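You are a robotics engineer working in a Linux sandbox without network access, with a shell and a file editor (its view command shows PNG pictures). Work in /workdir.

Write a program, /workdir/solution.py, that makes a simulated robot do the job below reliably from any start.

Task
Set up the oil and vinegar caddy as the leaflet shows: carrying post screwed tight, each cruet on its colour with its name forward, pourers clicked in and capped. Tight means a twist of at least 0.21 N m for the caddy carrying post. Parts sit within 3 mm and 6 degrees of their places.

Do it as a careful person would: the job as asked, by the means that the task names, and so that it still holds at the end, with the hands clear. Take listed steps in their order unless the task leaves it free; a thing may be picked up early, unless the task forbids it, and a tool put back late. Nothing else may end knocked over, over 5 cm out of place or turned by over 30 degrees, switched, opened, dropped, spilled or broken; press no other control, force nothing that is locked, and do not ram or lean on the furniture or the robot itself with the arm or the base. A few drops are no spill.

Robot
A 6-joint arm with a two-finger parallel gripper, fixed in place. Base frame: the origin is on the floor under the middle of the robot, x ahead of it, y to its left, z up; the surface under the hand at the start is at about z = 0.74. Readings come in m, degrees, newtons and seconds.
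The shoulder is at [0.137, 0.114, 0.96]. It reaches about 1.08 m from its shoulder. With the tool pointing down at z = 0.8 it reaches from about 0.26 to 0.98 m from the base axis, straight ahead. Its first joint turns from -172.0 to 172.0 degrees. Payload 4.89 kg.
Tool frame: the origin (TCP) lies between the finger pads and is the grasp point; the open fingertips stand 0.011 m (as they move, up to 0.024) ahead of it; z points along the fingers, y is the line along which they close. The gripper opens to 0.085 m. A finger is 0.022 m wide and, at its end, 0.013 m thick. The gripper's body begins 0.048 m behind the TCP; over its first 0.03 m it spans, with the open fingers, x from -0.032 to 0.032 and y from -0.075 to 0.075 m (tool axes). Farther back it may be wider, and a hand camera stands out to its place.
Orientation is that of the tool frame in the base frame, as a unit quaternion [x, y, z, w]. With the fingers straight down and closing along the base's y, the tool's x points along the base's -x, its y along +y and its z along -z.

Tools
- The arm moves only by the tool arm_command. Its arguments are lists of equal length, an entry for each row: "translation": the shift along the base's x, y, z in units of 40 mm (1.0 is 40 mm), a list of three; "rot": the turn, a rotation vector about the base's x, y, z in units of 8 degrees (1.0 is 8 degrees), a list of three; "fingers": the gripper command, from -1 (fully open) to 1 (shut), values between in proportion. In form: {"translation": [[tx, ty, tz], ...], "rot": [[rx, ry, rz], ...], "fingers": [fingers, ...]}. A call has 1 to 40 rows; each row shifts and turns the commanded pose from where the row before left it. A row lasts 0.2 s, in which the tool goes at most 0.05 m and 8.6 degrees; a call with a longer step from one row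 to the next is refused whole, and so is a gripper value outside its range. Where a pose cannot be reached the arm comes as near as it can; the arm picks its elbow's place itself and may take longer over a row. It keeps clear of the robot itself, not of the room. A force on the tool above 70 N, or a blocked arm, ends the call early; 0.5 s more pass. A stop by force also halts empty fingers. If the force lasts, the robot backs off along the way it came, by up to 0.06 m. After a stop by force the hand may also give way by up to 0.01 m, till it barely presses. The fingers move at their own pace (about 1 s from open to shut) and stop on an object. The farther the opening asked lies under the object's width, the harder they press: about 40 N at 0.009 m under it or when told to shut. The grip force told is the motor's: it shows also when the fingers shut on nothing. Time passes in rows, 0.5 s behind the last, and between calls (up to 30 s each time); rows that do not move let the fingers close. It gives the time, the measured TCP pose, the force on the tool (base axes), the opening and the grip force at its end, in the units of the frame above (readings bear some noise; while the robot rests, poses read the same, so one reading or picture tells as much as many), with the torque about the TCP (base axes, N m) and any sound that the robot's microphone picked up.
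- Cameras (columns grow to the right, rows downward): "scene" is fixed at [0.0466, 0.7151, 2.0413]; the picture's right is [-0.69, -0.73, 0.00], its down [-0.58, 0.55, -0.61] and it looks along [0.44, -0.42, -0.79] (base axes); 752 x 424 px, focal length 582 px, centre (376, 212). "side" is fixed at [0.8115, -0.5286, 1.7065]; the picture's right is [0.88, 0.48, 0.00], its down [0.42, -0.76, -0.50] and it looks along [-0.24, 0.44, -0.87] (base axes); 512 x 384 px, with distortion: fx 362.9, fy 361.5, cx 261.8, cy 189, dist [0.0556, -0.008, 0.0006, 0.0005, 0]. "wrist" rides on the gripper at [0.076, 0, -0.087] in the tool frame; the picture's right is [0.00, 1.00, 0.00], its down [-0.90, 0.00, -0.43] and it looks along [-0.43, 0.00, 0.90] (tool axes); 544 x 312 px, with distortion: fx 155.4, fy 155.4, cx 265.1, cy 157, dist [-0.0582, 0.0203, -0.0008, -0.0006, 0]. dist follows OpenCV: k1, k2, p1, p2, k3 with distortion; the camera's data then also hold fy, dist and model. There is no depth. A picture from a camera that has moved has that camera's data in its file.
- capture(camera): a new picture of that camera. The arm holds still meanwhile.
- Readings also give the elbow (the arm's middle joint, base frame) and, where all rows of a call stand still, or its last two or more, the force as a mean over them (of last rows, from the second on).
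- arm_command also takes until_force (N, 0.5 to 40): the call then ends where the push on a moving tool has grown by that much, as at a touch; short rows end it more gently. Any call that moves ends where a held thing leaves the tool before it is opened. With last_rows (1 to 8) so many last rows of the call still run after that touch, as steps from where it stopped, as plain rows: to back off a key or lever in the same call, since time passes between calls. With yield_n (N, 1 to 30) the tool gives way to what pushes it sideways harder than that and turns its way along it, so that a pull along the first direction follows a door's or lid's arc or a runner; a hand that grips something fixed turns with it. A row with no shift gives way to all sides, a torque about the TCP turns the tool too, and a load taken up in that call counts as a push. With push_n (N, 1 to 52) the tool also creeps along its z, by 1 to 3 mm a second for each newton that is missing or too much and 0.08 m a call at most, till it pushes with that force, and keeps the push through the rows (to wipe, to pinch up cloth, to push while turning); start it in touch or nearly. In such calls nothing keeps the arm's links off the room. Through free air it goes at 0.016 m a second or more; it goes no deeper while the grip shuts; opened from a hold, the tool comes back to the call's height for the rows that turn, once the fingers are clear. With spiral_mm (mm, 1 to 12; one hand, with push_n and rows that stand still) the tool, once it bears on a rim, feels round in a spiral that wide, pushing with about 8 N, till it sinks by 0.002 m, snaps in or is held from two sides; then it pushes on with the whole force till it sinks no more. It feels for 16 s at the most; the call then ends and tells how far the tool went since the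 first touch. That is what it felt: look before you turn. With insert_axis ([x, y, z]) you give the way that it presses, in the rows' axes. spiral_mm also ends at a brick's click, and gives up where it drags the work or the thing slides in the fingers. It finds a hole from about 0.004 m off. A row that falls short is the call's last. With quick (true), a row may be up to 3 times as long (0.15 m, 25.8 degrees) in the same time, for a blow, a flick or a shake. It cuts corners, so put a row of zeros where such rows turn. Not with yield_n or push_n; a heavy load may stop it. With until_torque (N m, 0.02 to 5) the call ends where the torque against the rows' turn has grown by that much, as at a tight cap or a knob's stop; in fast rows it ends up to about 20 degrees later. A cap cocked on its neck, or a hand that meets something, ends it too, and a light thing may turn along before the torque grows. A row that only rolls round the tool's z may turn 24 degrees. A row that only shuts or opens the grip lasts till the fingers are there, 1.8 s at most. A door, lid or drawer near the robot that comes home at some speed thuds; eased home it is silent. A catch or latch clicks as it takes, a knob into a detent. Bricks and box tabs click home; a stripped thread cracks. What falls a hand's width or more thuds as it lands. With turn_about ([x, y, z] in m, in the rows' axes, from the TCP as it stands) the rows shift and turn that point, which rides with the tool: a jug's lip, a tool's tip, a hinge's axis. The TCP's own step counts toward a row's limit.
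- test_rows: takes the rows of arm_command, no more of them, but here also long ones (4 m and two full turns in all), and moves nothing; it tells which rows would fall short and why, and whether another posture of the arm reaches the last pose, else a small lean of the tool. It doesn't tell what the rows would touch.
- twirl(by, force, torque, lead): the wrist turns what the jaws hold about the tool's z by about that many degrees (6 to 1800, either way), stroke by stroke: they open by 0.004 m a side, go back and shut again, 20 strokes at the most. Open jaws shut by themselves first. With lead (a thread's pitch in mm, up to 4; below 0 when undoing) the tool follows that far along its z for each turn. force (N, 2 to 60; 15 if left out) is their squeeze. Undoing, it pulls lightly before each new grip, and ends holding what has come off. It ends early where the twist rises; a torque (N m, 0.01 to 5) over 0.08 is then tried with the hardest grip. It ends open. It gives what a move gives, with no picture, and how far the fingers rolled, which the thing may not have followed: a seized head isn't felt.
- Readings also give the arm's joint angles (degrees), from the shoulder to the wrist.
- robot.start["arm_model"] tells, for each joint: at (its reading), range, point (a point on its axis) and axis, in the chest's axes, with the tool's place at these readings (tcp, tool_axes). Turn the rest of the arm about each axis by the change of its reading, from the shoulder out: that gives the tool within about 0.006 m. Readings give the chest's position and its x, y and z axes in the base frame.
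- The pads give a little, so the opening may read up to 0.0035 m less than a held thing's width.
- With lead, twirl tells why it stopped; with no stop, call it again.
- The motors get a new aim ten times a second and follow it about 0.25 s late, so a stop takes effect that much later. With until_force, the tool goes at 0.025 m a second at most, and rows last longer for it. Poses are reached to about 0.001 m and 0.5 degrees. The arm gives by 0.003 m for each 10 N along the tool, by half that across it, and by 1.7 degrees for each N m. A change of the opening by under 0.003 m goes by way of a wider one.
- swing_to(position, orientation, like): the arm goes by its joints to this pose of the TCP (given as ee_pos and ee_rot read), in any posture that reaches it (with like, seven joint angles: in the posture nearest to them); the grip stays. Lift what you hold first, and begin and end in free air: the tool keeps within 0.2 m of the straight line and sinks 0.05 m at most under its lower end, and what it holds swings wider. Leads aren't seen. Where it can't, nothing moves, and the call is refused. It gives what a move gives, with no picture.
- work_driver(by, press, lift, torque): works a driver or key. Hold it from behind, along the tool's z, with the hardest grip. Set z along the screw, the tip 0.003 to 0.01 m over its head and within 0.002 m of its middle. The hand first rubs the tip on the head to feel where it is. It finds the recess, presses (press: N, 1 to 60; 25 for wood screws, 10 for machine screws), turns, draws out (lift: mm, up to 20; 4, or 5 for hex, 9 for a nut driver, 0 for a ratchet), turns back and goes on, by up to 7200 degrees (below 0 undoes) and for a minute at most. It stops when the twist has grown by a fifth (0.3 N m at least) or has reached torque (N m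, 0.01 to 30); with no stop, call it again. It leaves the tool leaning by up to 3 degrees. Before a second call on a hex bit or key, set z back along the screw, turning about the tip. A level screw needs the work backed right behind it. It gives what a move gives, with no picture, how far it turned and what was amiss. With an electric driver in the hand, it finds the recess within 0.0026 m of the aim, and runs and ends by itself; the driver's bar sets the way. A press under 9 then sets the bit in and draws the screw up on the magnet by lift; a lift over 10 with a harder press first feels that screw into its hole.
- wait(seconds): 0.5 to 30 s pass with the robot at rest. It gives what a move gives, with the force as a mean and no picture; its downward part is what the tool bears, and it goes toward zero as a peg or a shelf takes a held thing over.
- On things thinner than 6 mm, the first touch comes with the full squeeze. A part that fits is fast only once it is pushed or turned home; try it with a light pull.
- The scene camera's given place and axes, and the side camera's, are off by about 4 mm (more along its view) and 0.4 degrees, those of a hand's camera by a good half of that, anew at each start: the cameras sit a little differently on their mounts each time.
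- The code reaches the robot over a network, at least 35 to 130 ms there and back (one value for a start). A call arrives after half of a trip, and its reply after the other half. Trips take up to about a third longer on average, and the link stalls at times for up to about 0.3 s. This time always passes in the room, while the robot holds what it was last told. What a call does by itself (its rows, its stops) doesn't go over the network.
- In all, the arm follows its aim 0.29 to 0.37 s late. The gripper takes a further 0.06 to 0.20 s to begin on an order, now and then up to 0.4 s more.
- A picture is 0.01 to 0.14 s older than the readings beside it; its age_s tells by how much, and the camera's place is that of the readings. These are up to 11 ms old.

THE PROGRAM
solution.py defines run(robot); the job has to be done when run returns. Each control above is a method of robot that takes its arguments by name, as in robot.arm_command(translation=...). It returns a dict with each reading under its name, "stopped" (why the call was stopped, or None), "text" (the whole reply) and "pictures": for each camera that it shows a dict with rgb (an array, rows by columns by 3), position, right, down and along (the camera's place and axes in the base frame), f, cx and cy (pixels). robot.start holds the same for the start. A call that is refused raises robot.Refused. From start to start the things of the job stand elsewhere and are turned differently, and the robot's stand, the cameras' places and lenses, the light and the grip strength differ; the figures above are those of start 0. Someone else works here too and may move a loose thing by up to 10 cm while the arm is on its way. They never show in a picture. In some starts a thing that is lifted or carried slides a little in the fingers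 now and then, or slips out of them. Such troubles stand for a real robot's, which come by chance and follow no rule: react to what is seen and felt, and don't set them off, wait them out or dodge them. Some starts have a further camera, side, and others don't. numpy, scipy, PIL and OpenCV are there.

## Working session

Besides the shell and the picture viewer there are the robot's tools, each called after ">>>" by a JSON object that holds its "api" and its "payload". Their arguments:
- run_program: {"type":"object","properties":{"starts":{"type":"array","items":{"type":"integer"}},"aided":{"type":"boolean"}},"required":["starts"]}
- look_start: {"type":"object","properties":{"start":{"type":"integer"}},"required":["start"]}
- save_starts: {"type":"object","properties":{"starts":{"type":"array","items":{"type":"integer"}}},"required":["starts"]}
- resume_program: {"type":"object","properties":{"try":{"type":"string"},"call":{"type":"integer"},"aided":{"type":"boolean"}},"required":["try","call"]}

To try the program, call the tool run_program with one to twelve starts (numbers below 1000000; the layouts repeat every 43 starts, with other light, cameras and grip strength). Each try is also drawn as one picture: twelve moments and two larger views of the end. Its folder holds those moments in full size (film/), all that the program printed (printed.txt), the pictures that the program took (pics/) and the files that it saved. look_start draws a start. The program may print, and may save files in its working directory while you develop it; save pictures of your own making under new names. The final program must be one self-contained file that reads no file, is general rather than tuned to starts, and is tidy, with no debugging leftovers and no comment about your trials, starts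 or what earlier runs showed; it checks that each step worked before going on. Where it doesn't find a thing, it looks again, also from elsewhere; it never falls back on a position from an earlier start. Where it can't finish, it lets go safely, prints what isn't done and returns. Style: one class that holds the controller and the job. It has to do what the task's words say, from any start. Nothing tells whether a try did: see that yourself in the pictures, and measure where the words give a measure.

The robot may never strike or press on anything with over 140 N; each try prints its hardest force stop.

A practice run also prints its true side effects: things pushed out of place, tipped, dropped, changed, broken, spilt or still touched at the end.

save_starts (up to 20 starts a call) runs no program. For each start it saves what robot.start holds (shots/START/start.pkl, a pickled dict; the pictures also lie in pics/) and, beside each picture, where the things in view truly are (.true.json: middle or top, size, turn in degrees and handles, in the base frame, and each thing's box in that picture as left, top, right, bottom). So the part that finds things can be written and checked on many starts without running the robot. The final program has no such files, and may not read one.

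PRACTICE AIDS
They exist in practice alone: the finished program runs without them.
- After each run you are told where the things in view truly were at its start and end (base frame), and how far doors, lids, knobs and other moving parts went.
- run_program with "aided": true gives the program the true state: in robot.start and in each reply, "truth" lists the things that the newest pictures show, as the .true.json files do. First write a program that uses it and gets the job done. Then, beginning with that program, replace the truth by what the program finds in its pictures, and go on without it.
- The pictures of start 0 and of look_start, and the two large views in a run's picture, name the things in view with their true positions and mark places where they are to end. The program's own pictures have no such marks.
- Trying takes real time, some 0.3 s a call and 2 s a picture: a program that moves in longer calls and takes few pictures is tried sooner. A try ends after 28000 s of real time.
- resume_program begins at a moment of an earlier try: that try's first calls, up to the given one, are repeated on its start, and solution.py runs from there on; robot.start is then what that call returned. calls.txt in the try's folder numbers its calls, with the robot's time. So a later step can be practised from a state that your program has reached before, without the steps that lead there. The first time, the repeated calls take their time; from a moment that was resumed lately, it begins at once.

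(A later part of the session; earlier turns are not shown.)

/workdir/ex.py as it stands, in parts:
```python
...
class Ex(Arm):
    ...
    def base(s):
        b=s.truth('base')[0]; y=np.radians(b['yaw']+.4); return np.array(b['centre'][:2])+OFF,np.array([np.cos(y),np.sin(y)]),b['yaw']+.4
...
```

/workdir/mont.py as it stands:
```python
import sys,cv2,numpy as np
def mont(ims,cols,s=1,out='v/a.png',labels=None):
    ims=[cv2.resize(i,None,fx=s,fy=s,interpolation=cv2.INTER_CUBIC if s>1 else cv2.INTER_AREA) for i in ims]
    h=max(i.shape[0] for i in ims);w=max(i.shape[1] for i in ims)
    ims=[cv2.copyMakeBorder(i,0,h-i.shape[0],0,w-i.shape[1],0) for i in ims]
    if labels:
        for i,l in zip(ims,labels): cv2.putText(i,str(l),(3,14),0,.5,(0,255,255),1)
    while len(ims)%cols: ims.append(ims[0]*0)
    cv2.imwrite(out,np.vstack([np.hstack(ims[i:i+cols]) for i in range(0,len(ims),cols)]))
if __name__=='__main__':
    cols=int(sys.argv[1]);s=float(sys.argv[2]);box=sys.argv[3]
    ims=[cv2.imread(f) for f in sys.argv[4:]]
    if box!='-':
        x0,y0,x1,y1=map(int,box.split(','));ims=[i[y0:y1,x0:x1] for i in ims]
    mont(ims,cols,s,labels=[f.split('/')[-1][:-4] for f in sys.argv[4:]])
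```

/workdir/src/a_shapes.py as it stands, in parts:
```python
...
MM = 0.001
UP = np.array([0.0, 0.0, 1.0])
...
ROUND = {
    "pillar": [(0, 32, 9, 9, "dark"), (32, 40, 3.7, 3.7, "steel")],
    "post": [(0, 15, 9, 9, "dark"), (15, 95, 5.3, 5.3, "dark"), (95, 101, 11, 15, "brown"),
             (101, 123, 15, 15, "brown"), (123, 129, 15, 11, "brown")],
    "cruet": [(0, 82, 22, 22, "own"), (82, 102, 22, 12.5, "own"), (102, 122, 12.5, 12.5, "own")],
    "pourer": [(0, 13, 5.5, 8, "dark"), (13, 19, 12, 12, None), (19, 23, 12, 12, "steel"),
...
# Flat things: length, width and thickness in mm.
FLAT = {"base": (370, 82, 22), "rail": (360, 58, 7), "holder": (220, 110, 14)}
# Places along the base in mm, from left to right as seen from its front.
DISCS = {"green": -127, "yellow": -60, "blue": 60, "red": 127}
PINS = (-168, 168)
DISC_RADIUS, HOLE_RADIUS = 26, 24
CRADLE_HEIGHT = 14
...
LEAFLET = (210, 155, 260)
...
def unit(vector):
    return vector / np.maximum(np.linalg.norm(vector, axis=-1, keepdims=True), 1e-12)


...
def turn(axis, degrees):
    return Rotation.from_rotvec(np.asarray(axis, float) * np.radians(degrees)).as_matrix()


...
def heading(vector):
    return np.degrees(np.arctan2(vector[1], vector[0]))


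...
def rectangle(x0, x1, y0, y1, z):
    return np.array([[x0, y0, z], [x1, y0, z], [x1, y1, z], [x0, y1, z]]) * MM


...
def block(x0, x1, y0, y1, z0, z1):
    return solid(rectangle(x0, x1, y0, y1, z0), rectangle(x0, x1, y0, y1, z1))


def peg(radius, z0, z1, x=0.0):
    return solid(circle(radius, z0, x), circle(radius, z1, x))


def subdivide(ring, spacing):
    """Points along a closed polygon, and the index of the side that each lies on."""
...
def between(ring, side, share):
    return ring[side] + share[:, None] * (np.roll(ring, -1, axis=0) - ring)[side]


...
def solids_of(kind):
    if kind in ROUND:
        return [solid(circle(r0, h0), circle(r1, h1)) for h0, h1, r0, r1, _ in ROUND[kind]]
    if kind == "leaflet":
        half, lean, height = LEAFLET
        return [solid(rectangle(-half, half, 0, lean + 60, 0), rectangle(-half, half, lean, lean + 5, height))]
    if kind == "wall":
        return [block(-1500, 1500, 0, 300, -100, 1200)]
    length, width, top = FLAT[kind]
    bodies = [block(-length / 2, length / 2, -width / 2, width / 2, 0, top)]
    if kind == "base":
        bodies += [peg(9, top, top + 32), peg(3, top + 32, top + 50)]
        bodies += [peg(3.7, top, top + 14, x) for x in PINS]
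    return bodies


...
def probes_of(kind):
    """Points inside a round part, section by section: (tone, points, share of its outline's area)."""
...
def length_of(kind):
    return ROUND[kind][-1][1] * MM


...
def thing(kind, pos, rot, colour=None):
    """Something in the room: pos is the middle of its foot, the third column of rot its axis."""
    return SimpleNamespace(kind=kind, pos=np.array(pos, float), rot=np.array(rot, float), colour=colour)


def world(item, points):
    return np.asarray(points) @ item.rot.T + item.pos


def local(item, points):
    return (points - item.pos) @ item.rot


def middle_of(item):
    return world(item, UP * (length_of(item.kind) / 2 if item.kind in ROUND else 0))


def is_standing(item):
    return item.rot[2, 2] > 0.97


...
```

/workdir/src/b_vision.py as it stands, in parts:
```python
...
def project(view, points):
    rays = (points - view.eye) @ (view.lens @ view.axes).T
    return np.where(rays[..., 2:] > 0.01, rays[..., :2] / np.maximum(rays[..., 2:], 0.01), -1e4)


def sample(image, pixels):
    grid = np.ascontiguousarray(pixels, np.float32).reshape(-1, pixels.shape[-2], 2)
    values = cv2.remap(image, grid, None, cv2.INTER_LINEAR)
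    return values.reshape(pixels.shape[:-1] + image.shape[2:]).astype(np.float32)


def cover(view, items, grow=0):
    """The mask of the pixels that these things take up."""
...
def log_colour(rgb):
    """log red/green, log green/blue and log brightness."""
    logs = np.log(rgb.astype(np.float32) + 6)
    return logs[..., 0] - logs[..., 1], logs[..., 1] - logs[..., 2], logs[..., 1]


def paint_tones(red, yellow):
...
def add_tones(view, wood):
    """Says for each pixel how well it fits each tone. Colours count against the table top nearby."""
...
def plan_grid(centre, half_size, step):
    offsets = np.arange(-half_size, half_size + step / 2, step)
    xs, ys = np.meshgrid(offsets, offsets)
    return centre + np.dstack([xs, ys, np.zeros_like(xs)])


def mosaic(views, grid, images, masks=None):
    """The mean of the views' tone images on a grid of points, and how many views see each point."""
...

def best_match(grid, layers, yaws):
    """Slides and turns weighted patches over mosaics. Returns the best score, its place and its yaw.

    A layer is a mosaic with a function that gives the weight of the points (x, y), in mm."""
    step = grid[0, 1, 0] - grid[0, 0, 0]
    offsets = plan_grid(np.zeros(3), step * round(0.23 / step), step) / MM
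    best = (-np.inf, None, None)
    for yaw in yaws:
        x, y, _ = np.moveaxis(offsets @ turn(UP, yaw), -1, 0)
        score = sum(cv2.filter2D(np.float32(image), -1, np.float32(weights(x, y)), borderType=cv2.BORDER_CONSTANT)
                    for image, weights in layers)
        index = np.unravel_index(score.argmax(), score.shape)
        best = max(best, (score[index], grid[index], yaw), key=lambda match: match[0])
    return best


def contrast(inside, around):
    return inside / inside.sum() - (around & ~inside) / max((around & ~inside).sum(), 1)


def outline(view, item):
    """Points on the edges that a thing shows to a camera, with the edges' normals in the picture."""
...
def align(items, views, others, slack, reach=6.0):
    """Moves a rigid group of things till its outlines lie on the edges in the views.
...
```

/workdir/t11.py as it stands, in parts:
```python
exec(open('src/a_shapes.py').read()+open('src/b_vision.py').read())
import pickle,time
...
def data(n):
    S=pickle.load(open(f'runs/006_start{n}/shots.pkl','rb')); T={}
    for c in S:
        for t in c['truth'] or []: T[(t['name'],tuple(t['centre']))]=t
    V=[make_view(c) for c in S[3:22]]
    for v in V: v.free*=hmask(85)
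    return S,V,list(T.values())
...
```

View /workdir/v/a.png

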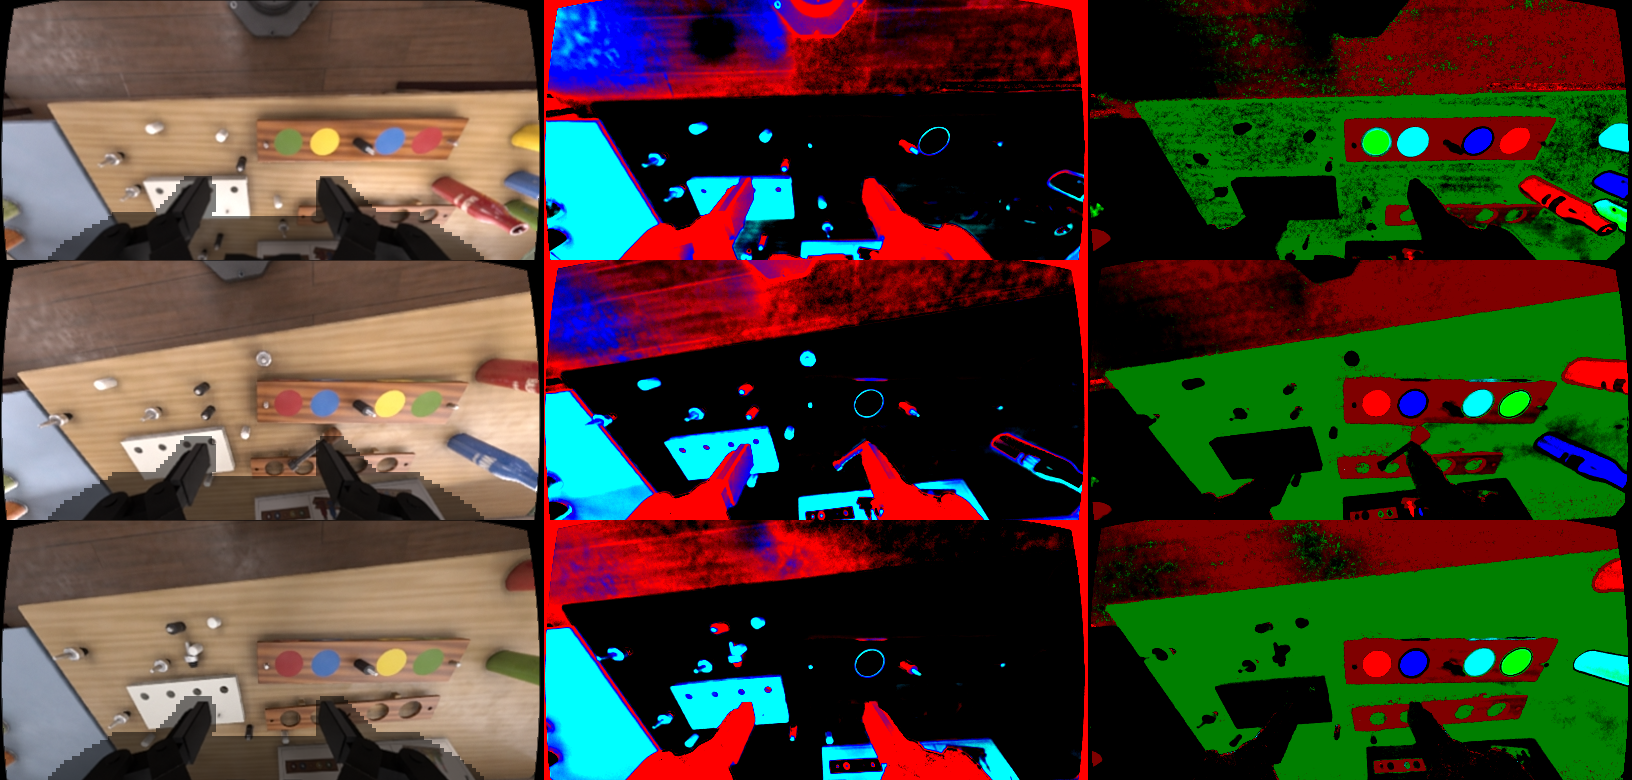

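```bash
cd /workdir/src && cat >> b_vision.py <<'E'


def likeness(views, masks, kind, colour, feet, rots):
    """For each pose of a round part: how much of it the views show in its tones, from -1 to 1."""
    total = 0.0
    for tone, points, area in probes_of(kind):
        places = feet[:, None] + points @ rots.transpose(0, 2, 1)
        evidence = seen = 0.0
        for view, mask in zip(views, masks):
            pixels = project(view, places)
            known = sample(mask, pixels)
            evidence = evidence + known * (sample(view.tones[colour if tone == "own" else tone], pixels) / 127.5 - 1)
            seen = seen + known
        total = total + area * (evidence / (seen + 0.3)).mean(1)
    return total / outline_area(kind)


def outline_area(kind):
    return sum(area for _, _, area in probes_of(kind))


def resting_poses(kind, params, floor):
    """Feet and frames for rows of (middle x, middle y, height over the floor, heading, tilt)."""
    rots = Rotation.from_euler("yz", params[:, [4, 3]], degrees=True).as_matrix()
    heights, radii = np.reshape([(h0, r0, h1, r1) for h0, h1, r0, r1, _ in ROUND[kind]], (-1, 2)).T * MM
    axes = rots[:, :, 2]
    lowest = (np.outer(axes[:, 2], heights) - np.outer(np.hypot(axes[:, 0], axes[:, 1]), radii)).min(1)
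    return np.c_[params[:, :2] - axes[:, :2] * length_of(kind) / 2, floor + params[:, 2] - lowest], rots


def best_pose(views, masks, kind, colour, seed, floor, lying):
    """The standing or lying pose near a seed point in which a part fits the views best."""
    random = np.random.default_rng(0)
    length, radius = length_of(kind), max(section[2] for section in ROUND[kind]) * MM
    lift = max(seed[2] - floor - radius, 0) if lying else 0
    if lying:
        params = np.array([[*(seed + shift * length * turn(UP, yaw)[:, 0])[:2], lift, yaw, 90]
                           for yaw in range(0, 360, 15) for shift in (-0.25, 0, 0.25)])
        spread = np.array([0.07 * length + 2 * MM] * 2 + [4 * MM, 9, 7])
    else:
        params = np.array([[*seed[:2] + [dx, dy], lift, 0, 0] for dx, dy in product((-radius / 2, 0, radius / 2), repeat=2)])
        spread = np.array([radius / 3, radius / 3, 3 * MM, 0, 0])
    for scale in (1, 0.8, 0.55, 0.4, 0.25, 0.15, 0):
        scores = likeness(views, masks, kind, colour, *resting_poses(kind, params, floor))
        scores -= 6 * np.minimum(params[:, 2], 0.01)
        order = np.argsort(-scores)[:4]
        if not scale or scores[order[0]] < (-0.25 if scale == 1 else 0.1 - 0.3 * scale):
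            break
        children = np.repeat(params[order], 12 if lying else 6, axis=0)
        params = np.r_[params[order], children + scale * spread * random.normal(size=children.shape)]
        params[:, 2] = np.maximum(params[:, 2], 0)
    feet, rots = resting_poses(kind, params[order[:1]], floor)
    part = thing(kind, feet[0], rots[0], colour)
    part.likeness = scores[order[0]]
    return part
E
cat > d_see.py <<'E'

    # ---- Finding things ----

    def caddy(self):
        return [self.base] + self.mounted

    def room(self, *left_out):
        """Everything known to stand about, but for the things named and the one in the hand."""
        items = self.caddy() + self.loose + self.fixtures
        return [item for item in items if item is not self.held and all(item is not other for other in left_out)]

    def on_table(self, points, margin=0.0):
        return (abs(local(self.table, points)[..., :2]) < self.table.half - margin).all(-1)

    def find_base(self, views, centre, radius, step):
        """The base where the four coloured discs show, or None."""
        grid = plan_grid(np.r_[centre[:2], self.floor + FLAT["base"][2] * MM], radius, step)
        tones = [paint_tones(red - 0.05, yellow - 0.03) for red, yellow, _ in (log_colour(v.rgb) for v in views)]
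        layers = [(np.max([mosaic([view], grid, [np.uint8(tone[colour] * 255)])[0]
                           for view, tone in zip(views, tones)], axis=0),
                   lambda x, y, at=at: contrast(np.hypot(x - at, y) < 24, np.hypot(x - at, y) < 32))
                  for colour, at in DISCS.items()]
        score, place, yaw = best_match(grid, layers, range(0, 360, 5))
        return thing("base", [*place[:2], self.floor], turn(UP, yaw)) if score > 1.7 else None

    def learn_wood(self, views):
        """The table top's colour, from a strip round the base."""
        strip = np.concatenate([between(ring, *subdivide(ring, 5 * MM))
                                for ring in (rectangle(-200, 200, -60, 60, 0), rectangle(-230, 230, -75, 75, 0))])
        pixels = [(view, project(view, world(self.base, strip))) for view in views]
        red, yellow, light = log_colour(np.concatenate([sample(view.rgb, at)[sample(view.free, at) > 0.5]
                                                        for view, at in pixels]))
        hue = red - 0.42 * yellow
        wood = (light > np.percentile(light, 35)) & (yellow > 0.1)
        wood &= abs(hue - np.median(hue[wood])) < 0.03
        wood &= yellow >= np.median(yellow[wood])
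        self.wood = np.array([np.median(channel[wood]) for channel in (red, yellow, light)])

    def find_table(self, views):
        """The table top round the base, with its y axis pointing away from the robot, and the wall behind it."""
        grid = plan_grid(self.base.pos, 0.8, 5 * MM)
        wood = np.uint8(mosaic(views, grid, [view.tones["table"] for view in views])[0] > 0.4)
        wood = cv2.morphologyEx(wood, cv2.MORPH_OPEN, np.ones((3, 3)))
        wood |= (abs(local(self.base, grid)[..., :2]) < [0.22, 0.07]).all(-1)
        _, labels = cv2.connectedComponents(wood)
        top = np.float32(grid[labels == labels[len(grid) // 2, len(grid) // 2]][:, :2])
        corners = np.c_[cv2.boxPoints(cv2.minAreaRect(top)), np.full(4, self.floor)]
        short, long = sorted([corners[1] - corners[0], corners[2] - corners[1]], key=np.linalg.norm)
        away = unit(short) * np.sign(short @ self.base.pos)
        self.table = thing("table", corners.mean(0), np.c_[np.cross(away, UP), away, UP])
        self.table.half = np.linalg.norm([long, short], axis=1) / 2
        return thing("wall", world(self.table, [0, self.table.half[1], 0]), self.table.rot)

    def find_flat(self, kind, views, others):
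        """The leaflet, the holder or the loose rail, or None."""
        if kind == "leaflet":
            height, tone, yaws = 0, "table", heading(self.table.rot[:, 0]) + np.arange(-24, 25, 3)
        else:
            height, tone = (CRADLE_HEIGHT * MM, "brown") if kind == "rail" else (0, "white")
            yaws = range(0, 180, 4)

        def weights(x, y):
            if kind == "leaflet":
                return -contrast((abs(x) < LEAFLET[0]) & (y > 0) & (y < 60), (abs(x) < LEAFLET[0] + 20) & (abs(y - 15) < 45))
            length, width, _ = FLAT[kind]
            inside = (abs(x) < length / 2) & (abs(y) < width / 2)
            for at in DISCS.values() if kind == "rail" else ():
                inside &= np.hypot(x - at, y) > HOLE_RADIUS
            return contrast(inside, (abs(x) < length / 2 + 15) & (abs(y) < width / 2 + 15))

        top = self.floor + height + (FLAT[kind][2] * MM if kind in FLAT else 0)
        grid = plan_grid(np.r_[self.table.pos[:2], top], self.table.half[0] + 0.03, 5 * MM)
        masks = [view.free & ~cover(view, others, 1) for view in views]
        image, seen = mosaic(views, grid, [view.tones[tone] for view in views], masks)
        inside = self.on_table(grid, 0.005)
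        image = (image - 0.5) * np.minimum(seen, 1) * inside if kind == "leaflet" else image * inside
        score, place, yaw = best_match(grid, [(image, weights)], yaws)
        item = thing(kind, [*place[:2], self.floor + height], turn(UP, yaw))
        item.support, _ = align([item], views, others, [0.01, 0.01, 0.005 * (kind == "rail"), 0, 0, 0.05])
        item.likeness = score
        return item if score > 0.3 else None

    def ground_mask(self, view, others):
        """The pixels that show the table top or what lies on it, less the other things there."""
        rows, columns = view.free.shape
        across, down = np.meshgrid(np.arange(0.5, columns, 2), np.arange(0.5, rows, 2))
        rays = np.dstack([across, down, np.ones_like(down)]) @ np.linalg.inv(view.lens).T @ view.axes
        ground = view.eye + rays * ((self.floor - view.eye[2]) / np.minimum(rays[..., 2:], -1e-6))
        mask = cv2.resize(np.uint8(self.on_table(ground, 0.004)), (columns, rows), interpolation=cv2.INTER_NEAREST)
        return mask & view.free & ~cover(view, others, 1)

    def seeds(self, views, masks, grid, tones, heights, blur):
        """Places where the views agree that something of these tones is there, the surest first."""
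        images = [np.max([view.tones[tone] for tone in tones], axis=0) for view in views]
        layers = []
        for height in heights:
            share, seen = mosaic(views, grid + height * MM * UP, images, masks)
            layers.append(cv2.GaussianBlur(np.float32(share * seen / (seen + 0.3)), (0, 0), blur))
        best = np.max(layers, axis=0) * self.on_table(grid)
        peaks = (best > 0.3) & (best == cv2.dilate(best, np.ones((2 * round(1.5 * blur) + 3,) * 2)))
        points = (grid + np.take(heights, np.argmax(layers, axis=0))[..., None] * MM * UP)[peaks]
        return points[np.argsort(-best[peaks])]

    def explain(self, views, masks, seed, kinds, colour=None):
        """The part that best explains what the nearest views show at a seed point, or None."""
        showing = [(view, mask) for view, mask in zip(views, masks)
                   if sample(view.free, project(view, seed[None]))[0] > 0.5]
        showing.sort(key=lambda pair: np.linalg.norm(pair[0].eye - seed))
        if not showing:
            return None
        views, masks = zip(*showing[:6])
        parts = [best_pose(views, masks, kind, colour, seed, self.floor, lying)
                 for kind in kinds for lying in (False, True)]
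        part = max(parts, key=lambda part: (part.likeness + 0.05 * is_standing(part)) * outline_area(part.kind) ** 0.5)
        return part if part.likeness > 0.15 else None

    def find_parts(self, views, centre, radius, known, wanted):
        """Looks for the wanted round parts, a list of (kind, colour), round a place; the large ones first."""
        grid = plan_grid(np.r_[centre[:2], self.floor], radius, 3 * MM)
        low = [item for item in known if item.kind in ("base", "rail")]
        screens = [item for item in known if item.kind not in ("base", "rail", "wall")]
        found = []
        for kind, colour in wanted:
            if kind == "cruet":
                masks = [view.free & ~cover(view, [self.base] + [item for item in screens if item.kind != "holder"]
                                            + found) for view in views]
                seeds = self.seeds(views, masks, grid, [colour], [22, 50], 3)[:2]
                parts = [self.explain(views, masks, seed, [kind], colour) for seed in seeds]
                found += sorted(filter(None, parts), key=lambda part: -part.likeness)[:1]
        studs = thing("studs", self.base.pos, self.base.rot)
        if ("post", None) in wanted:
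            masks = [view.free & ~cover(view, [studs] + [item for item in screens if item.kind != "holder"] + found, 1)
                     for view in views]
            ground = [self.ground_mask(view, []) & mask for view, mask in zip(views, masks)]
            seeds = self.seeds(views, ground, grid, ["dark"], [8, 16, 24, 32, 44], 1)[:8]
            parts = [self.explain(views, masks, seed, ["post"]) for seed in seeds]
            found += sorted(filter(None, parts), key=lambda part: -part.likeness)[:1]
        masks = [self.ground_mask(view, [studs] + screens + found) for view in views]
        left = [kind for kind, _ in wanted if kind in ("pillar", "pourer", "cap")]
        seeds = self.seeds(views, masks, grid, ["dark", "steel"], [10, 20, 30], 1)[:3 * len(left)] if left else []
        offers = [(seed, self.explain(views, masks, seed, sorted(set(left)))) for seed in seeds]
        while left and (offers := [offer for offer in offers if offer[1]]):
            offers.sort(key=lambda offer: -offer[1].likeness)
            part = offers[0][1]
            if part.kind in left:
                left.remove(part.kind)
                found.append(part)
                masks = [mask & ~cover(view, [part]) for view, mask in zip(views, masks)]
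            for index, (seed, other) in enumerate(offers):
                if left and (other.kind not in left or np.linalg.norm(middle_of(other) - middle_of(part)) < 0.035):
                    offers[index] = seed, self.explain(views, masks, seed, sorted(set(left)))
        return found
E
python - <<'E'
import re
s=open('a_shapes.py').read()
s=s.replace('''    length, width, top = FLAT[kind]
    bodies = [block(-length / 2, length / 2, -width / 2, width / 2, 0, top)]
    if kind == "base":
        bodies += [peg(9, top, top + 32), peg(3, top + 32, top + 50)]
        bodies += [peg(3.7, top, top + 14, x) for x in PINS]
    return bodies
''','''    if kind == "studs":
        top = FLAT["base"][2]
        return [peg(9, top, top + 32), peg(3, top + 32, top + 50)] + [peg(3.7, top, top + 14, x) for x in PINS]
    length, width, top = FLAT[kind]
    return [block(-length / 2, length / 2, -width / 2, width / 2, 0, top)] + (solids_of("studs") if kind == "base" else [])
''')
open('a_shapes.py','w').write(s)
E
cd .. && cat > t12.py <<'E'
import sys
exec(open('t11.py').read().split("if __name__")[0])
exec('class J:\n'+open('src/d_see.py').read())
def tpose(t):
    return np.array(t['centre'])
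def compare(found,T):
    for p in found:
        m=middle_of(p); c=[t for t in T if p.kind in t['name'].split()[-1] and (p.colour or '') in t['name']]
        t=min(c,key=lambda t:np.linalg.norm(tpose(t)-m)); e=(m-tpose(t))*1e3; tilt=np.degrees(np.arccos(p.rot[2,2]))
        print('   ',p.kind,p.colour or '',f'{p.likeness:.2f}',np.round(e,1),f"tilt {tilt:.0f}/{t['tilt']}",f'{getattr(p,"support",0):.2f}','<<<<<' if np.linalg.norm(e[:2])>4 or abs(tilt-t['tilt'])>8 else '')
def draw(v,items):
    im=cv2.resize(v.rgb[:220,:,::-1],None,fx=2,fy=2,interpolation=cv2.INTER_CUBIC)
    for it in items:
        if it.kind in('wall',): continue
        P,_=outline(v,it)
        for q in project(v,P)*2+.5:
            if 0<=q[0]<1087 and 0<=q[1]<439: im[int(q[1]+.5),int(q[0]+.5)]=(255,0,255)
    return im
def setup(n):
    S,V,T=data(n); j=J(); j.floor=.74; j.held=None; j.mounted=[]; j.loose=[]; j.fixtures=[]
    b=[t for t in T if 'base' in t['name']][0]; j.base=thing('base',[*b['centre'][:2],.74],turn(UP,b['yaw']))
    j.learn_wood(V[:5])
    for v in V: add_tones(v,j.wood)
    for k in range(2): align([j.base],V[:12],[],[.005,.005,.003,0,0,.02]+[.003]*3+[.005]*3)
    j.floor=j.base.pos[2]; return j,V,T
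W=[('cruet',c) for c in DISCS]+[('post',None)]+[('pillar',None)]*2+[('pourer',None)]*4+[('cap',None)]*4
if __name__=='__main__':
  ims=[]
  for n in map(int,sys.argv[1:]):
    j,V,T=setup(n); t0=time.time()
    wall=j.find_table(V); print(n,j.wood,'table',j.table.half*2,heading(j.table.rot[:,0]),local(j.table,j.base.pos))
    known=[j.base]
    for k in ('leaflet','holder','rail'):
        it=j.find_flat(k,V,known); print('  ',k,it and (local(j.table,it.pos),round(heading(it.rot[:,0]),1),round(it.likeness,2),round(it.support,2)))
        if it: known.append(it)
    r=[t for t in T if 'rail' in t['name']][0]; print('   rail err',(known[-1].pos-r['centre'])*1e3,r['yaw'])
    t1=time.time(); F=j.find_parts(V,j.table.pos,j.table.half[0],known,W); print('  ',len(F),np.diff([t0,t1,time.time()])); compare(F,T)
    ims+=[draw(V[9],known+F),draw(V[14],known+F)]
  mont(ims[:4],2,.75)
E
rm -f v/a.png; python t12.py 0 2 5 9 12 16
```

```text
2526
0 [0.23 0.3  5.11] table [1.16 0.58] -90.0 [ 0.02 -0.21  0.  ]
   leaflet (array([0.  , 0.09, 0.  ]), np.float64(-90.5), np.float32(0.79), np.float64(0.65))
   holder (array([ 0.34, -0.07,  0.  ]), np.float64(90.0), np.float32(0.65), np.float64(0.66))
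   rail (array([-0.07, -0.02,  0.02]), np.float64(89.3), np.float32(0.5), np.float64(0.47))
   rail err [-2.5  -0.09 -1.07] -91.0
   15 [1.55 8.12]
    cruet green 0.55 [-0.4  0.6  0.1] tilt 0/0 0.00 
    cruet yellow 0.88 [-4.9 -3.   0.1] tilt 0/0 0.00 <<<<<
    cruet blue 0.30 [0.3 0.6 0.1] tilt 0/0 0.00 
    cruet red 0.62 [-1.4 -4.3  0.1] tilt 0/0 0.00 <<<<<
    post  0.74 [-3.3  0.7  0.6] tilt 0/0 0.00 
    cap  0.90 [ 2.  -0.5  1.6] tilt 0/0 0.00 
    cap  0.89 [1.5 2.  1.2] tilt 0/0 0.00 
    cap  0.84 [-2.   0.9  0.6] tilt 0/0 0.00 
    cap  0.71 [ 0.2 -0.8  2.7] tilt 0/0 0.00 
    pillar  0.62 [-4.   0.1  0.1] tilt 0/0 0.00 
    pillar  0.62 [0.4 0.5 0.1] tilt 0/0 0.00 
    pourer  0.35 [-2.1  1.   2.3] tilt 0/0 0.00 
    pourer  0.33 [-1.8  1.3  0.1] tilt 0/0 0.00 
    pourer  0.29 [1.6 0.3 0.1] tilt 0/0 0.00 
    pourer  0.18 [144.2 -17.8 -10.5] tilt 85/0 0.00 <<<<<
2 [0.21 0.3  4.56] table [1.2  0.72] -135.23196615605625 [ 0.04 -0.23  0.  ]
   leaflet (array([0.03, 0.01, 0.  ]), np.float64(-138.2), np.float32(0.68), np.float64(0.61))
   holder (array([ 0.36, -0.14,  0.  ]), np.float64(45.0), np.float32(0.65), np.float64(0.5))
   rail (array([ 0.02, -0.07,  0.01]), np.float64(49.4), np.float32(0.55), np.float64(0.61))
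   rail err [ 1.17 -0.75 -2.54] -131.0
   15 [ 2.39 11.66]
    cruet green 0.48 [ 1.9  2.4 -0. ] tilt 0/0 0.00 
    cruet yellow 0.75 [-1.2  2.6  0. ] tilt 0/0 0.00 
    cruet blue 0.69 [-0.8 -0.4 -0. ] tilt 0/0 0.00 
    cruet red 0.63 [ 1.5 -3.  -0. ] tilt 0/0 0.00 
    post  0.53 [ 2.5 -0.7 -4.8] tilt 89/90 0.00 
    cap  0.94 [  88.  -254.7    0.5] tilt 0/0 0.00 <<<<<
    cap  0.93 [  71.7 -278.6    0.5] tilt 0/0 0.00 <<<<<
    cap  0.92 [  83.7 -214.5    0.5] tilt 0/0 0.00 <<<<<
    cap  0.90 [  58.2 -293.8    0.5] tilt 0/0 0.00 <<<<<
    pillar  0.68 [ 2.2 -0.7 -0. ] tilt 0/0 0.00 
    pillar  0.65 [ 0.8 -0.3 -0. ] tilt 0/0 0.00 
    pourer  0.60 [ -21.6 -208.7  -11.4] tilt 86/0 0.00 <<<<<
    pourer  0.60 [  12.7 -208.3  -10.9] tilt 84/0 0.00 <<<<<
    pourer  0.60 [ -32.3 -226.2  -10.2] tilt 82/0 0.00 <<<<<
    pourer  0.59 [ -14.6 -185.7  -12. ] tilt 90/0 0.00 <<<<<
5 [0.23 0.3  4.97] table [1.16 0.57] -90.0 [-0.04 -0.15  0.  ]
   leaflet (array([-0.01,  0.1 ,  0.  ]), np.float64(-87.7), np.float32(0.79), np.float64(0.56))
   holder (array([ 0.34, -0.07,  0.  ]), np.float64(90.1), np.float32(0.64), np.float64(0.63))
   rail (array([0.01, 0.  , 0.02]), np.float64(84.6), np.float32(0.51), np.float64(0.49))
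   rail err [ 0.96 -1.95  0.47] -95.0
   15 [2.05 8.07]
    cruet green 0.42 [ 2.9 -4.1  1.9] tilt 0/0 0.00 <<<<<
    cruet yellow 0.90 [0.3 1.2 0.8] tilt 0/0 0.00 
    cruet blue 0.17 [ 0.7 -0.   0.9] tilt 0/0 0.00 
    cruet red 0.67 [1.6 0.  0.8] tilt 0/0 0.00 
    post  0.54 [ 2.  -2.7 -1.7] tilt 94/98 0.00 
    cap  0.89 [ 1.1 -0.9  1.4] tilt 0/0 0.00 
    cap  0.88 [ 3.  -0.9  3.2] tilt 0/0 0.00 
    cap  0.87 [ 3.6 -1.2 -2.8] tilt 80/0 0.00 <<<<<
    cap  0.87 [ 4.8 -0.7  2.6] tilt 0/0 0.00 <<<<<
    pillar  0.74 [ 1.8 -0.2  0.8] tilt 0/0 0.00 
    pillar  0.71 [ 1.2 -1.1  0.8] tilt 0/0 0.00 
    pourer  0.39 [ 2.5 -1.7  0.8] tilt 0/0 0.00 
    pourer  0.38 [ 15.7 190.4   1. ] tilt 0/0 0.00 <<<<<
    pourer  0.32 [2.  0.7 1.2] tilt 0/0 0.00 
    pourer  0.24 [2.1 0.6 0.8] tilt 0/0 0.00 
9 [0.23 0.3  4.94] table [1.17 0.58] -90.26403928742766 [ 0.01 -0.13  0.  ]
   leaflet (array([0.03, 0.07, 0.  ]), np.float64(-91.0), np.float32(0.75), np.float64(0.36))
   holder (array([ 0.34, -0.07,  0.  ]), np.float64(90.2), np.float32(0.68), np.float64(0.3))
   rail (array([ 0.  , -0.02,  0.02]), np.float64(90.1), np.float32(0.59), np.float64(0.49))
   rail err [-2.79  0.54  1.5 ] -90.0
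   14 [1.82 9.74]
    cruet green 0.55 [-4.8 -2.4  0.4] tilt 0/0 0.00 <<<<<
    cruet yellow 0.85 [-3.   0.5  0.4] tilt 0/0 0.00 
    cruet blue 0.74 [-0.7  4.   1. ] tilt 0/0 0.00 <<<<<
    cruet red 0.57 [-0.6  1.4  1. ] tilt 0/0 0.00 
    post  0.38 [-223.4 -199.3  -17.3] tilt 89/83 0.00 <<<<<
    cap  0.82 [0.1 0.4 4. ] tilt 0/0 0.00 
    cap  0.78 [-2.5 -0.8  2.9] tilt 0/0 0.00 
    cap  0.75 [-4.2 -0.8  5.3] tilt 0/0 0.00 <<<<<
    cap  0.74 [-2.  -0.9  5.2] tilt 0/0 0.00 
    pillar  0.63 [-1.   0.2  0.4] tilt 0/0 0.00 
    pourer  0.29 [-6.1 -0.   0.4] tilt 0/0 0.00 <<<<<
    pourer  0.20 [249.1 759.4 -10.1] tilt 81/0 0.00 <<<<<
    pourer  0.20 [-2.   0.8  0.6] tilt 0/0 0.00 
    pourer  0.19 [248.8 735.3 -11.7] tilt 91/0 0.00 <<<<<
12 [0.19 0.24 4.91] table [1.16 0.58] -89.6419098426443 [-0.04 -0.18  0.  ]
   leaflet (array([-0.09,  0.08,  0.  ]), np.float64(-84.3), np.float32(0.77), np.float64(0.44))
   holder (array([ 0.34, -0.07,  0.  ]), np.float64(90.6), np.float32(0.65), np.float64(0.55))
   rail (array([-0.01, -0.05,  0.02]), np.float64(94.1), np.float32(0.52), np.float64(0.55))
   rail err [ 0.71  0.52 -0.79] -86.0
   15 [2.3  8.27]
    cruet green 0.35 [-0.3  3.1  1. ] tilt 0/0 0.00 
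    cruet yellow 0.90 [-2.  -1.1  1. ] tilt 0/0 0.00 
    cruet blue 0.51 [ 0.5 23.  15.6] tilt 65/0 0.00 <<<<<
    cruet red 0.45 [0.1 1.2 1.6] tilt 0/0 0.00 
    post  0.74 [-0.4  1.8  1.5] tilt 0/0 0.00 
    cap  0.94 [1.1 0.8 1.5] tilt 0/0 0.00 
    cap  0.90 [ 0.1 -0.9  1.5] tilt 0/0 0.00 
    cap  0.88 [0.9 0.  1.5] tilt 0/0 0.00 
    cap  0.76 [0.3 0.4 1.5] tilt 0/0 0.00 
    pillar  0.73 [-0.4  0.   1. ] tilt 0/0 0.00 
    pillar  0.63 [-1.   0.9  1. ] tilt 0/0 0.00 
    pourer  0.40 [-0.4  0.5  1. ] tilt 0/0 0.00 
    pourer  0.32 [-0.3  1.8  1.4] tilt 0/0 0.00 
    pourer  0.29 [103.6  53.4   1. ] tilt 0/0 0.00 <<<<<
    pourer  0.22 [-0.7  4.5  1. ] tilt 0/0 0.00 <<<<<
16 [0.19 0.25 4.98] table [1.61 0.95] -91.23198338109299 [ 0.01 -0.31  0.  ]
   leaflet (array([-0.04, -0.09,  0.  ]), np.float64(-92.0), np.float32(0.71), np.float64(0.34))
   holder (array([ 0.35, -0.24,  0.  ]), np.float64(89.9), np.float32(0.7), np.float64(0.47))
   rail (array([ 0.01, -0.19,  0.02]), np.float64(90.0), np.float32(0.58), np.float64(0.51))
   rail err [ 1.35 -0.31 -0.01] -90.0
   12 [ 2.95 18.98]
    cruet green 0.59 [ 1.6 -0.2  0.1] tilt 0/0 0.00 
    cruet yellow 0.91 [0.3 4.7 0.1] tilt 0/0 0.00 <<<<<
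    cruet red 0.74 [-0.3  0.5  0.2] tilt 0/0 0.00 
    post  0.80 [ 1.  -0.8  0.6] tilt 0/0 0.00 
    cap  0.95 [ -53.2 -138.4    0.6] tilt 0/0 0.00 <<<<<
    cap  0.95 [  70.7 -135.9    0.6] tilt 0/0 0.00 <<<<<
    cap  0.95 [  57.3 -144.2    0.6] tilt 0/0 0.00 <<<<<
    cap  0.94 [ -66.4 -149.9    0.6] tilt 0/0 0.00 <<<<<
    pourer  0.75 [4.2 4.4 5.3] tilt 71/90 0.00 <<<<<
    pourer  0.61 [ 120.6 -135.1  -12. ] tilt 94/0 0.00 <<<<<
    pourer  0.61 [  35.4 -103.3  -12.1] tilt 98/0 0.00 <<<<<
    pourer  0.61 [ 166.6 -112.3  -10.3] tilt 81/0 0.00 <<<<<
```

```bash
cd /workdir && cat > t13.py <<'E'
exec(open('t12.py').read().split("if __name__=='__main__':\n  ims")[0])
ims=[]
for n in (2,9,12,16):
    j,V,T=setup(n); grid=plan_grid(j.base.pos,.8,5*MM)
    m,seen=mosaic(V,grid,[v.tones['table'] for v in V])
    rgb=np.dstack([mosaic(V,grid,[v.rgb[...,k] for v in V])[0] for k in (2,1,0)])
    ims+=[np.uint8(rgb*255),np.uint8(np.dstack([m,m,np.minimum(seen,1)*.3+.7*m])*255)]
mont(ims,4,1.1)
E
rm -f v/a.png; python t13.py
```

```text
2526
```

View /workdir/v/a.png

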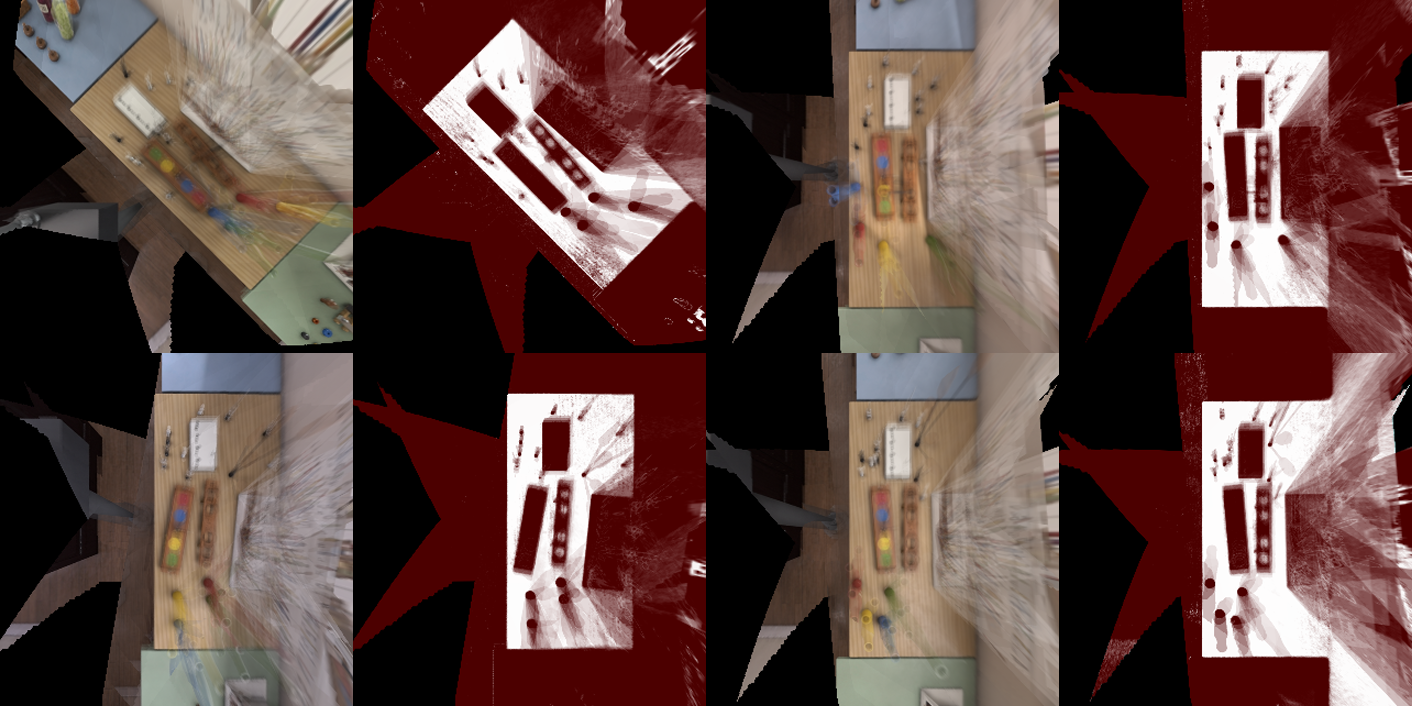

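```bash
cd /workdir && python - <<'E'
s=open('src/d_see.py').read()
a=s.index('    def find_table'); b=s.index('    def find_flat')
s=s[:a]+'''    def find_table(self, views):
        """The table top round the base, with its y axis pointing away from the robot, and the wall behind it."""
        grid = plan_grid(self.base.pos, 0.85, 0.01)
        wood, _ = mosaic(views, grid, [view.tones["table"] for view in views])
        length, depth = TABLE
        ahead = heading(self.base.rot[:, 1] * np.sign(self.base.rot[:, 1] @ self.base.pos))

        def weights(x, y):
            return contrast((abs(x) < length / 2) & (abs(y) < depth / 2), (abs(x) < length / 2 + 40) & (abs(y) < depth / 2 + 40))

        _, place, yaw = best_match(grid, [(wood, weights)], ahead - 90 + np.arange(-40, 41, 2), 0.72)
        self.table = thing("table", place, turn(UP, yaw))
        align([self.table], views, [], [0.01, 0.01, 0, 0, 0, 0.03])
        return thing("wall", world(self.table, [0, depth / 2 * MM, 0]), self.table.rot)

'''+s[b:]
s=s.replace('self.table.half - margin','np.array(TABLE) * MM / 2 - margin').replace('self.table.half[0]','TABLE[0] * MM / 2')
s=s.replace('wood &= yellow >= np.median(yellow[wood])','wood &= yellow >= np.percentile(yellow[wood], 65)')
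open('src/d_see.py','w').write(s)
s=open('src/b_vision.py').read()
s=s.replace('def best_match(grid, layers, yaws):','def best_match(grid, layers, yaws, radius=0.25):').replace('round(0.23 / step)','round(radius / step)')
open('src/b_vision.py','w').write(s)
s=open('src/a_shapes.py').read()
s=s.replace('''"holder": (220, 110, 14)}''','''"holder": (220, 110, 14), "table": (1160, 575, 0)}
TABLE = FLAT["table"][:2]''')
s=s.replace('''    if kind == "wall":''','''    if kind == "table":
        return [block(-TABLE[0] / 2, TABLE[0] / 2, -TABLE[1] / 2, TABLE[1] / 2, -30, 0)]
    if kind == "wall":''')
open('src/a_shapes.py','w').write(s)
s=open('t12.py').read()
s=s.replace("j.table.half*2,","").replace("j.table.half[0]",".6")
open('t12.py','w').write(s)
E
cat > t13.py <<'E'
exec(open('t12.py').read().split("if __name__=='__main__':\n  ims")[0])
ims=[]
for n in (12,0):
    j,V,T=setup(n); j.find_table(V); known=[j.base]
    for k in ('leaflet','holder','rail'): known.append(j.find_flat(k,V,known))
    F=j.find_parts(V,j.table.pos,.6,known,W)
    for p in F: align([p],V,[k for k in known+F if k is not p],[.004,.004,0,0,0,0])
    ims+=[draw(V[i],known+F+[j.table]) for i in ((9,7,13,14) if n==12 else (13,15))]
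mont(ims,2,.85)
E
rm -f v/a.png; python t13.py
```

```text
2526
```

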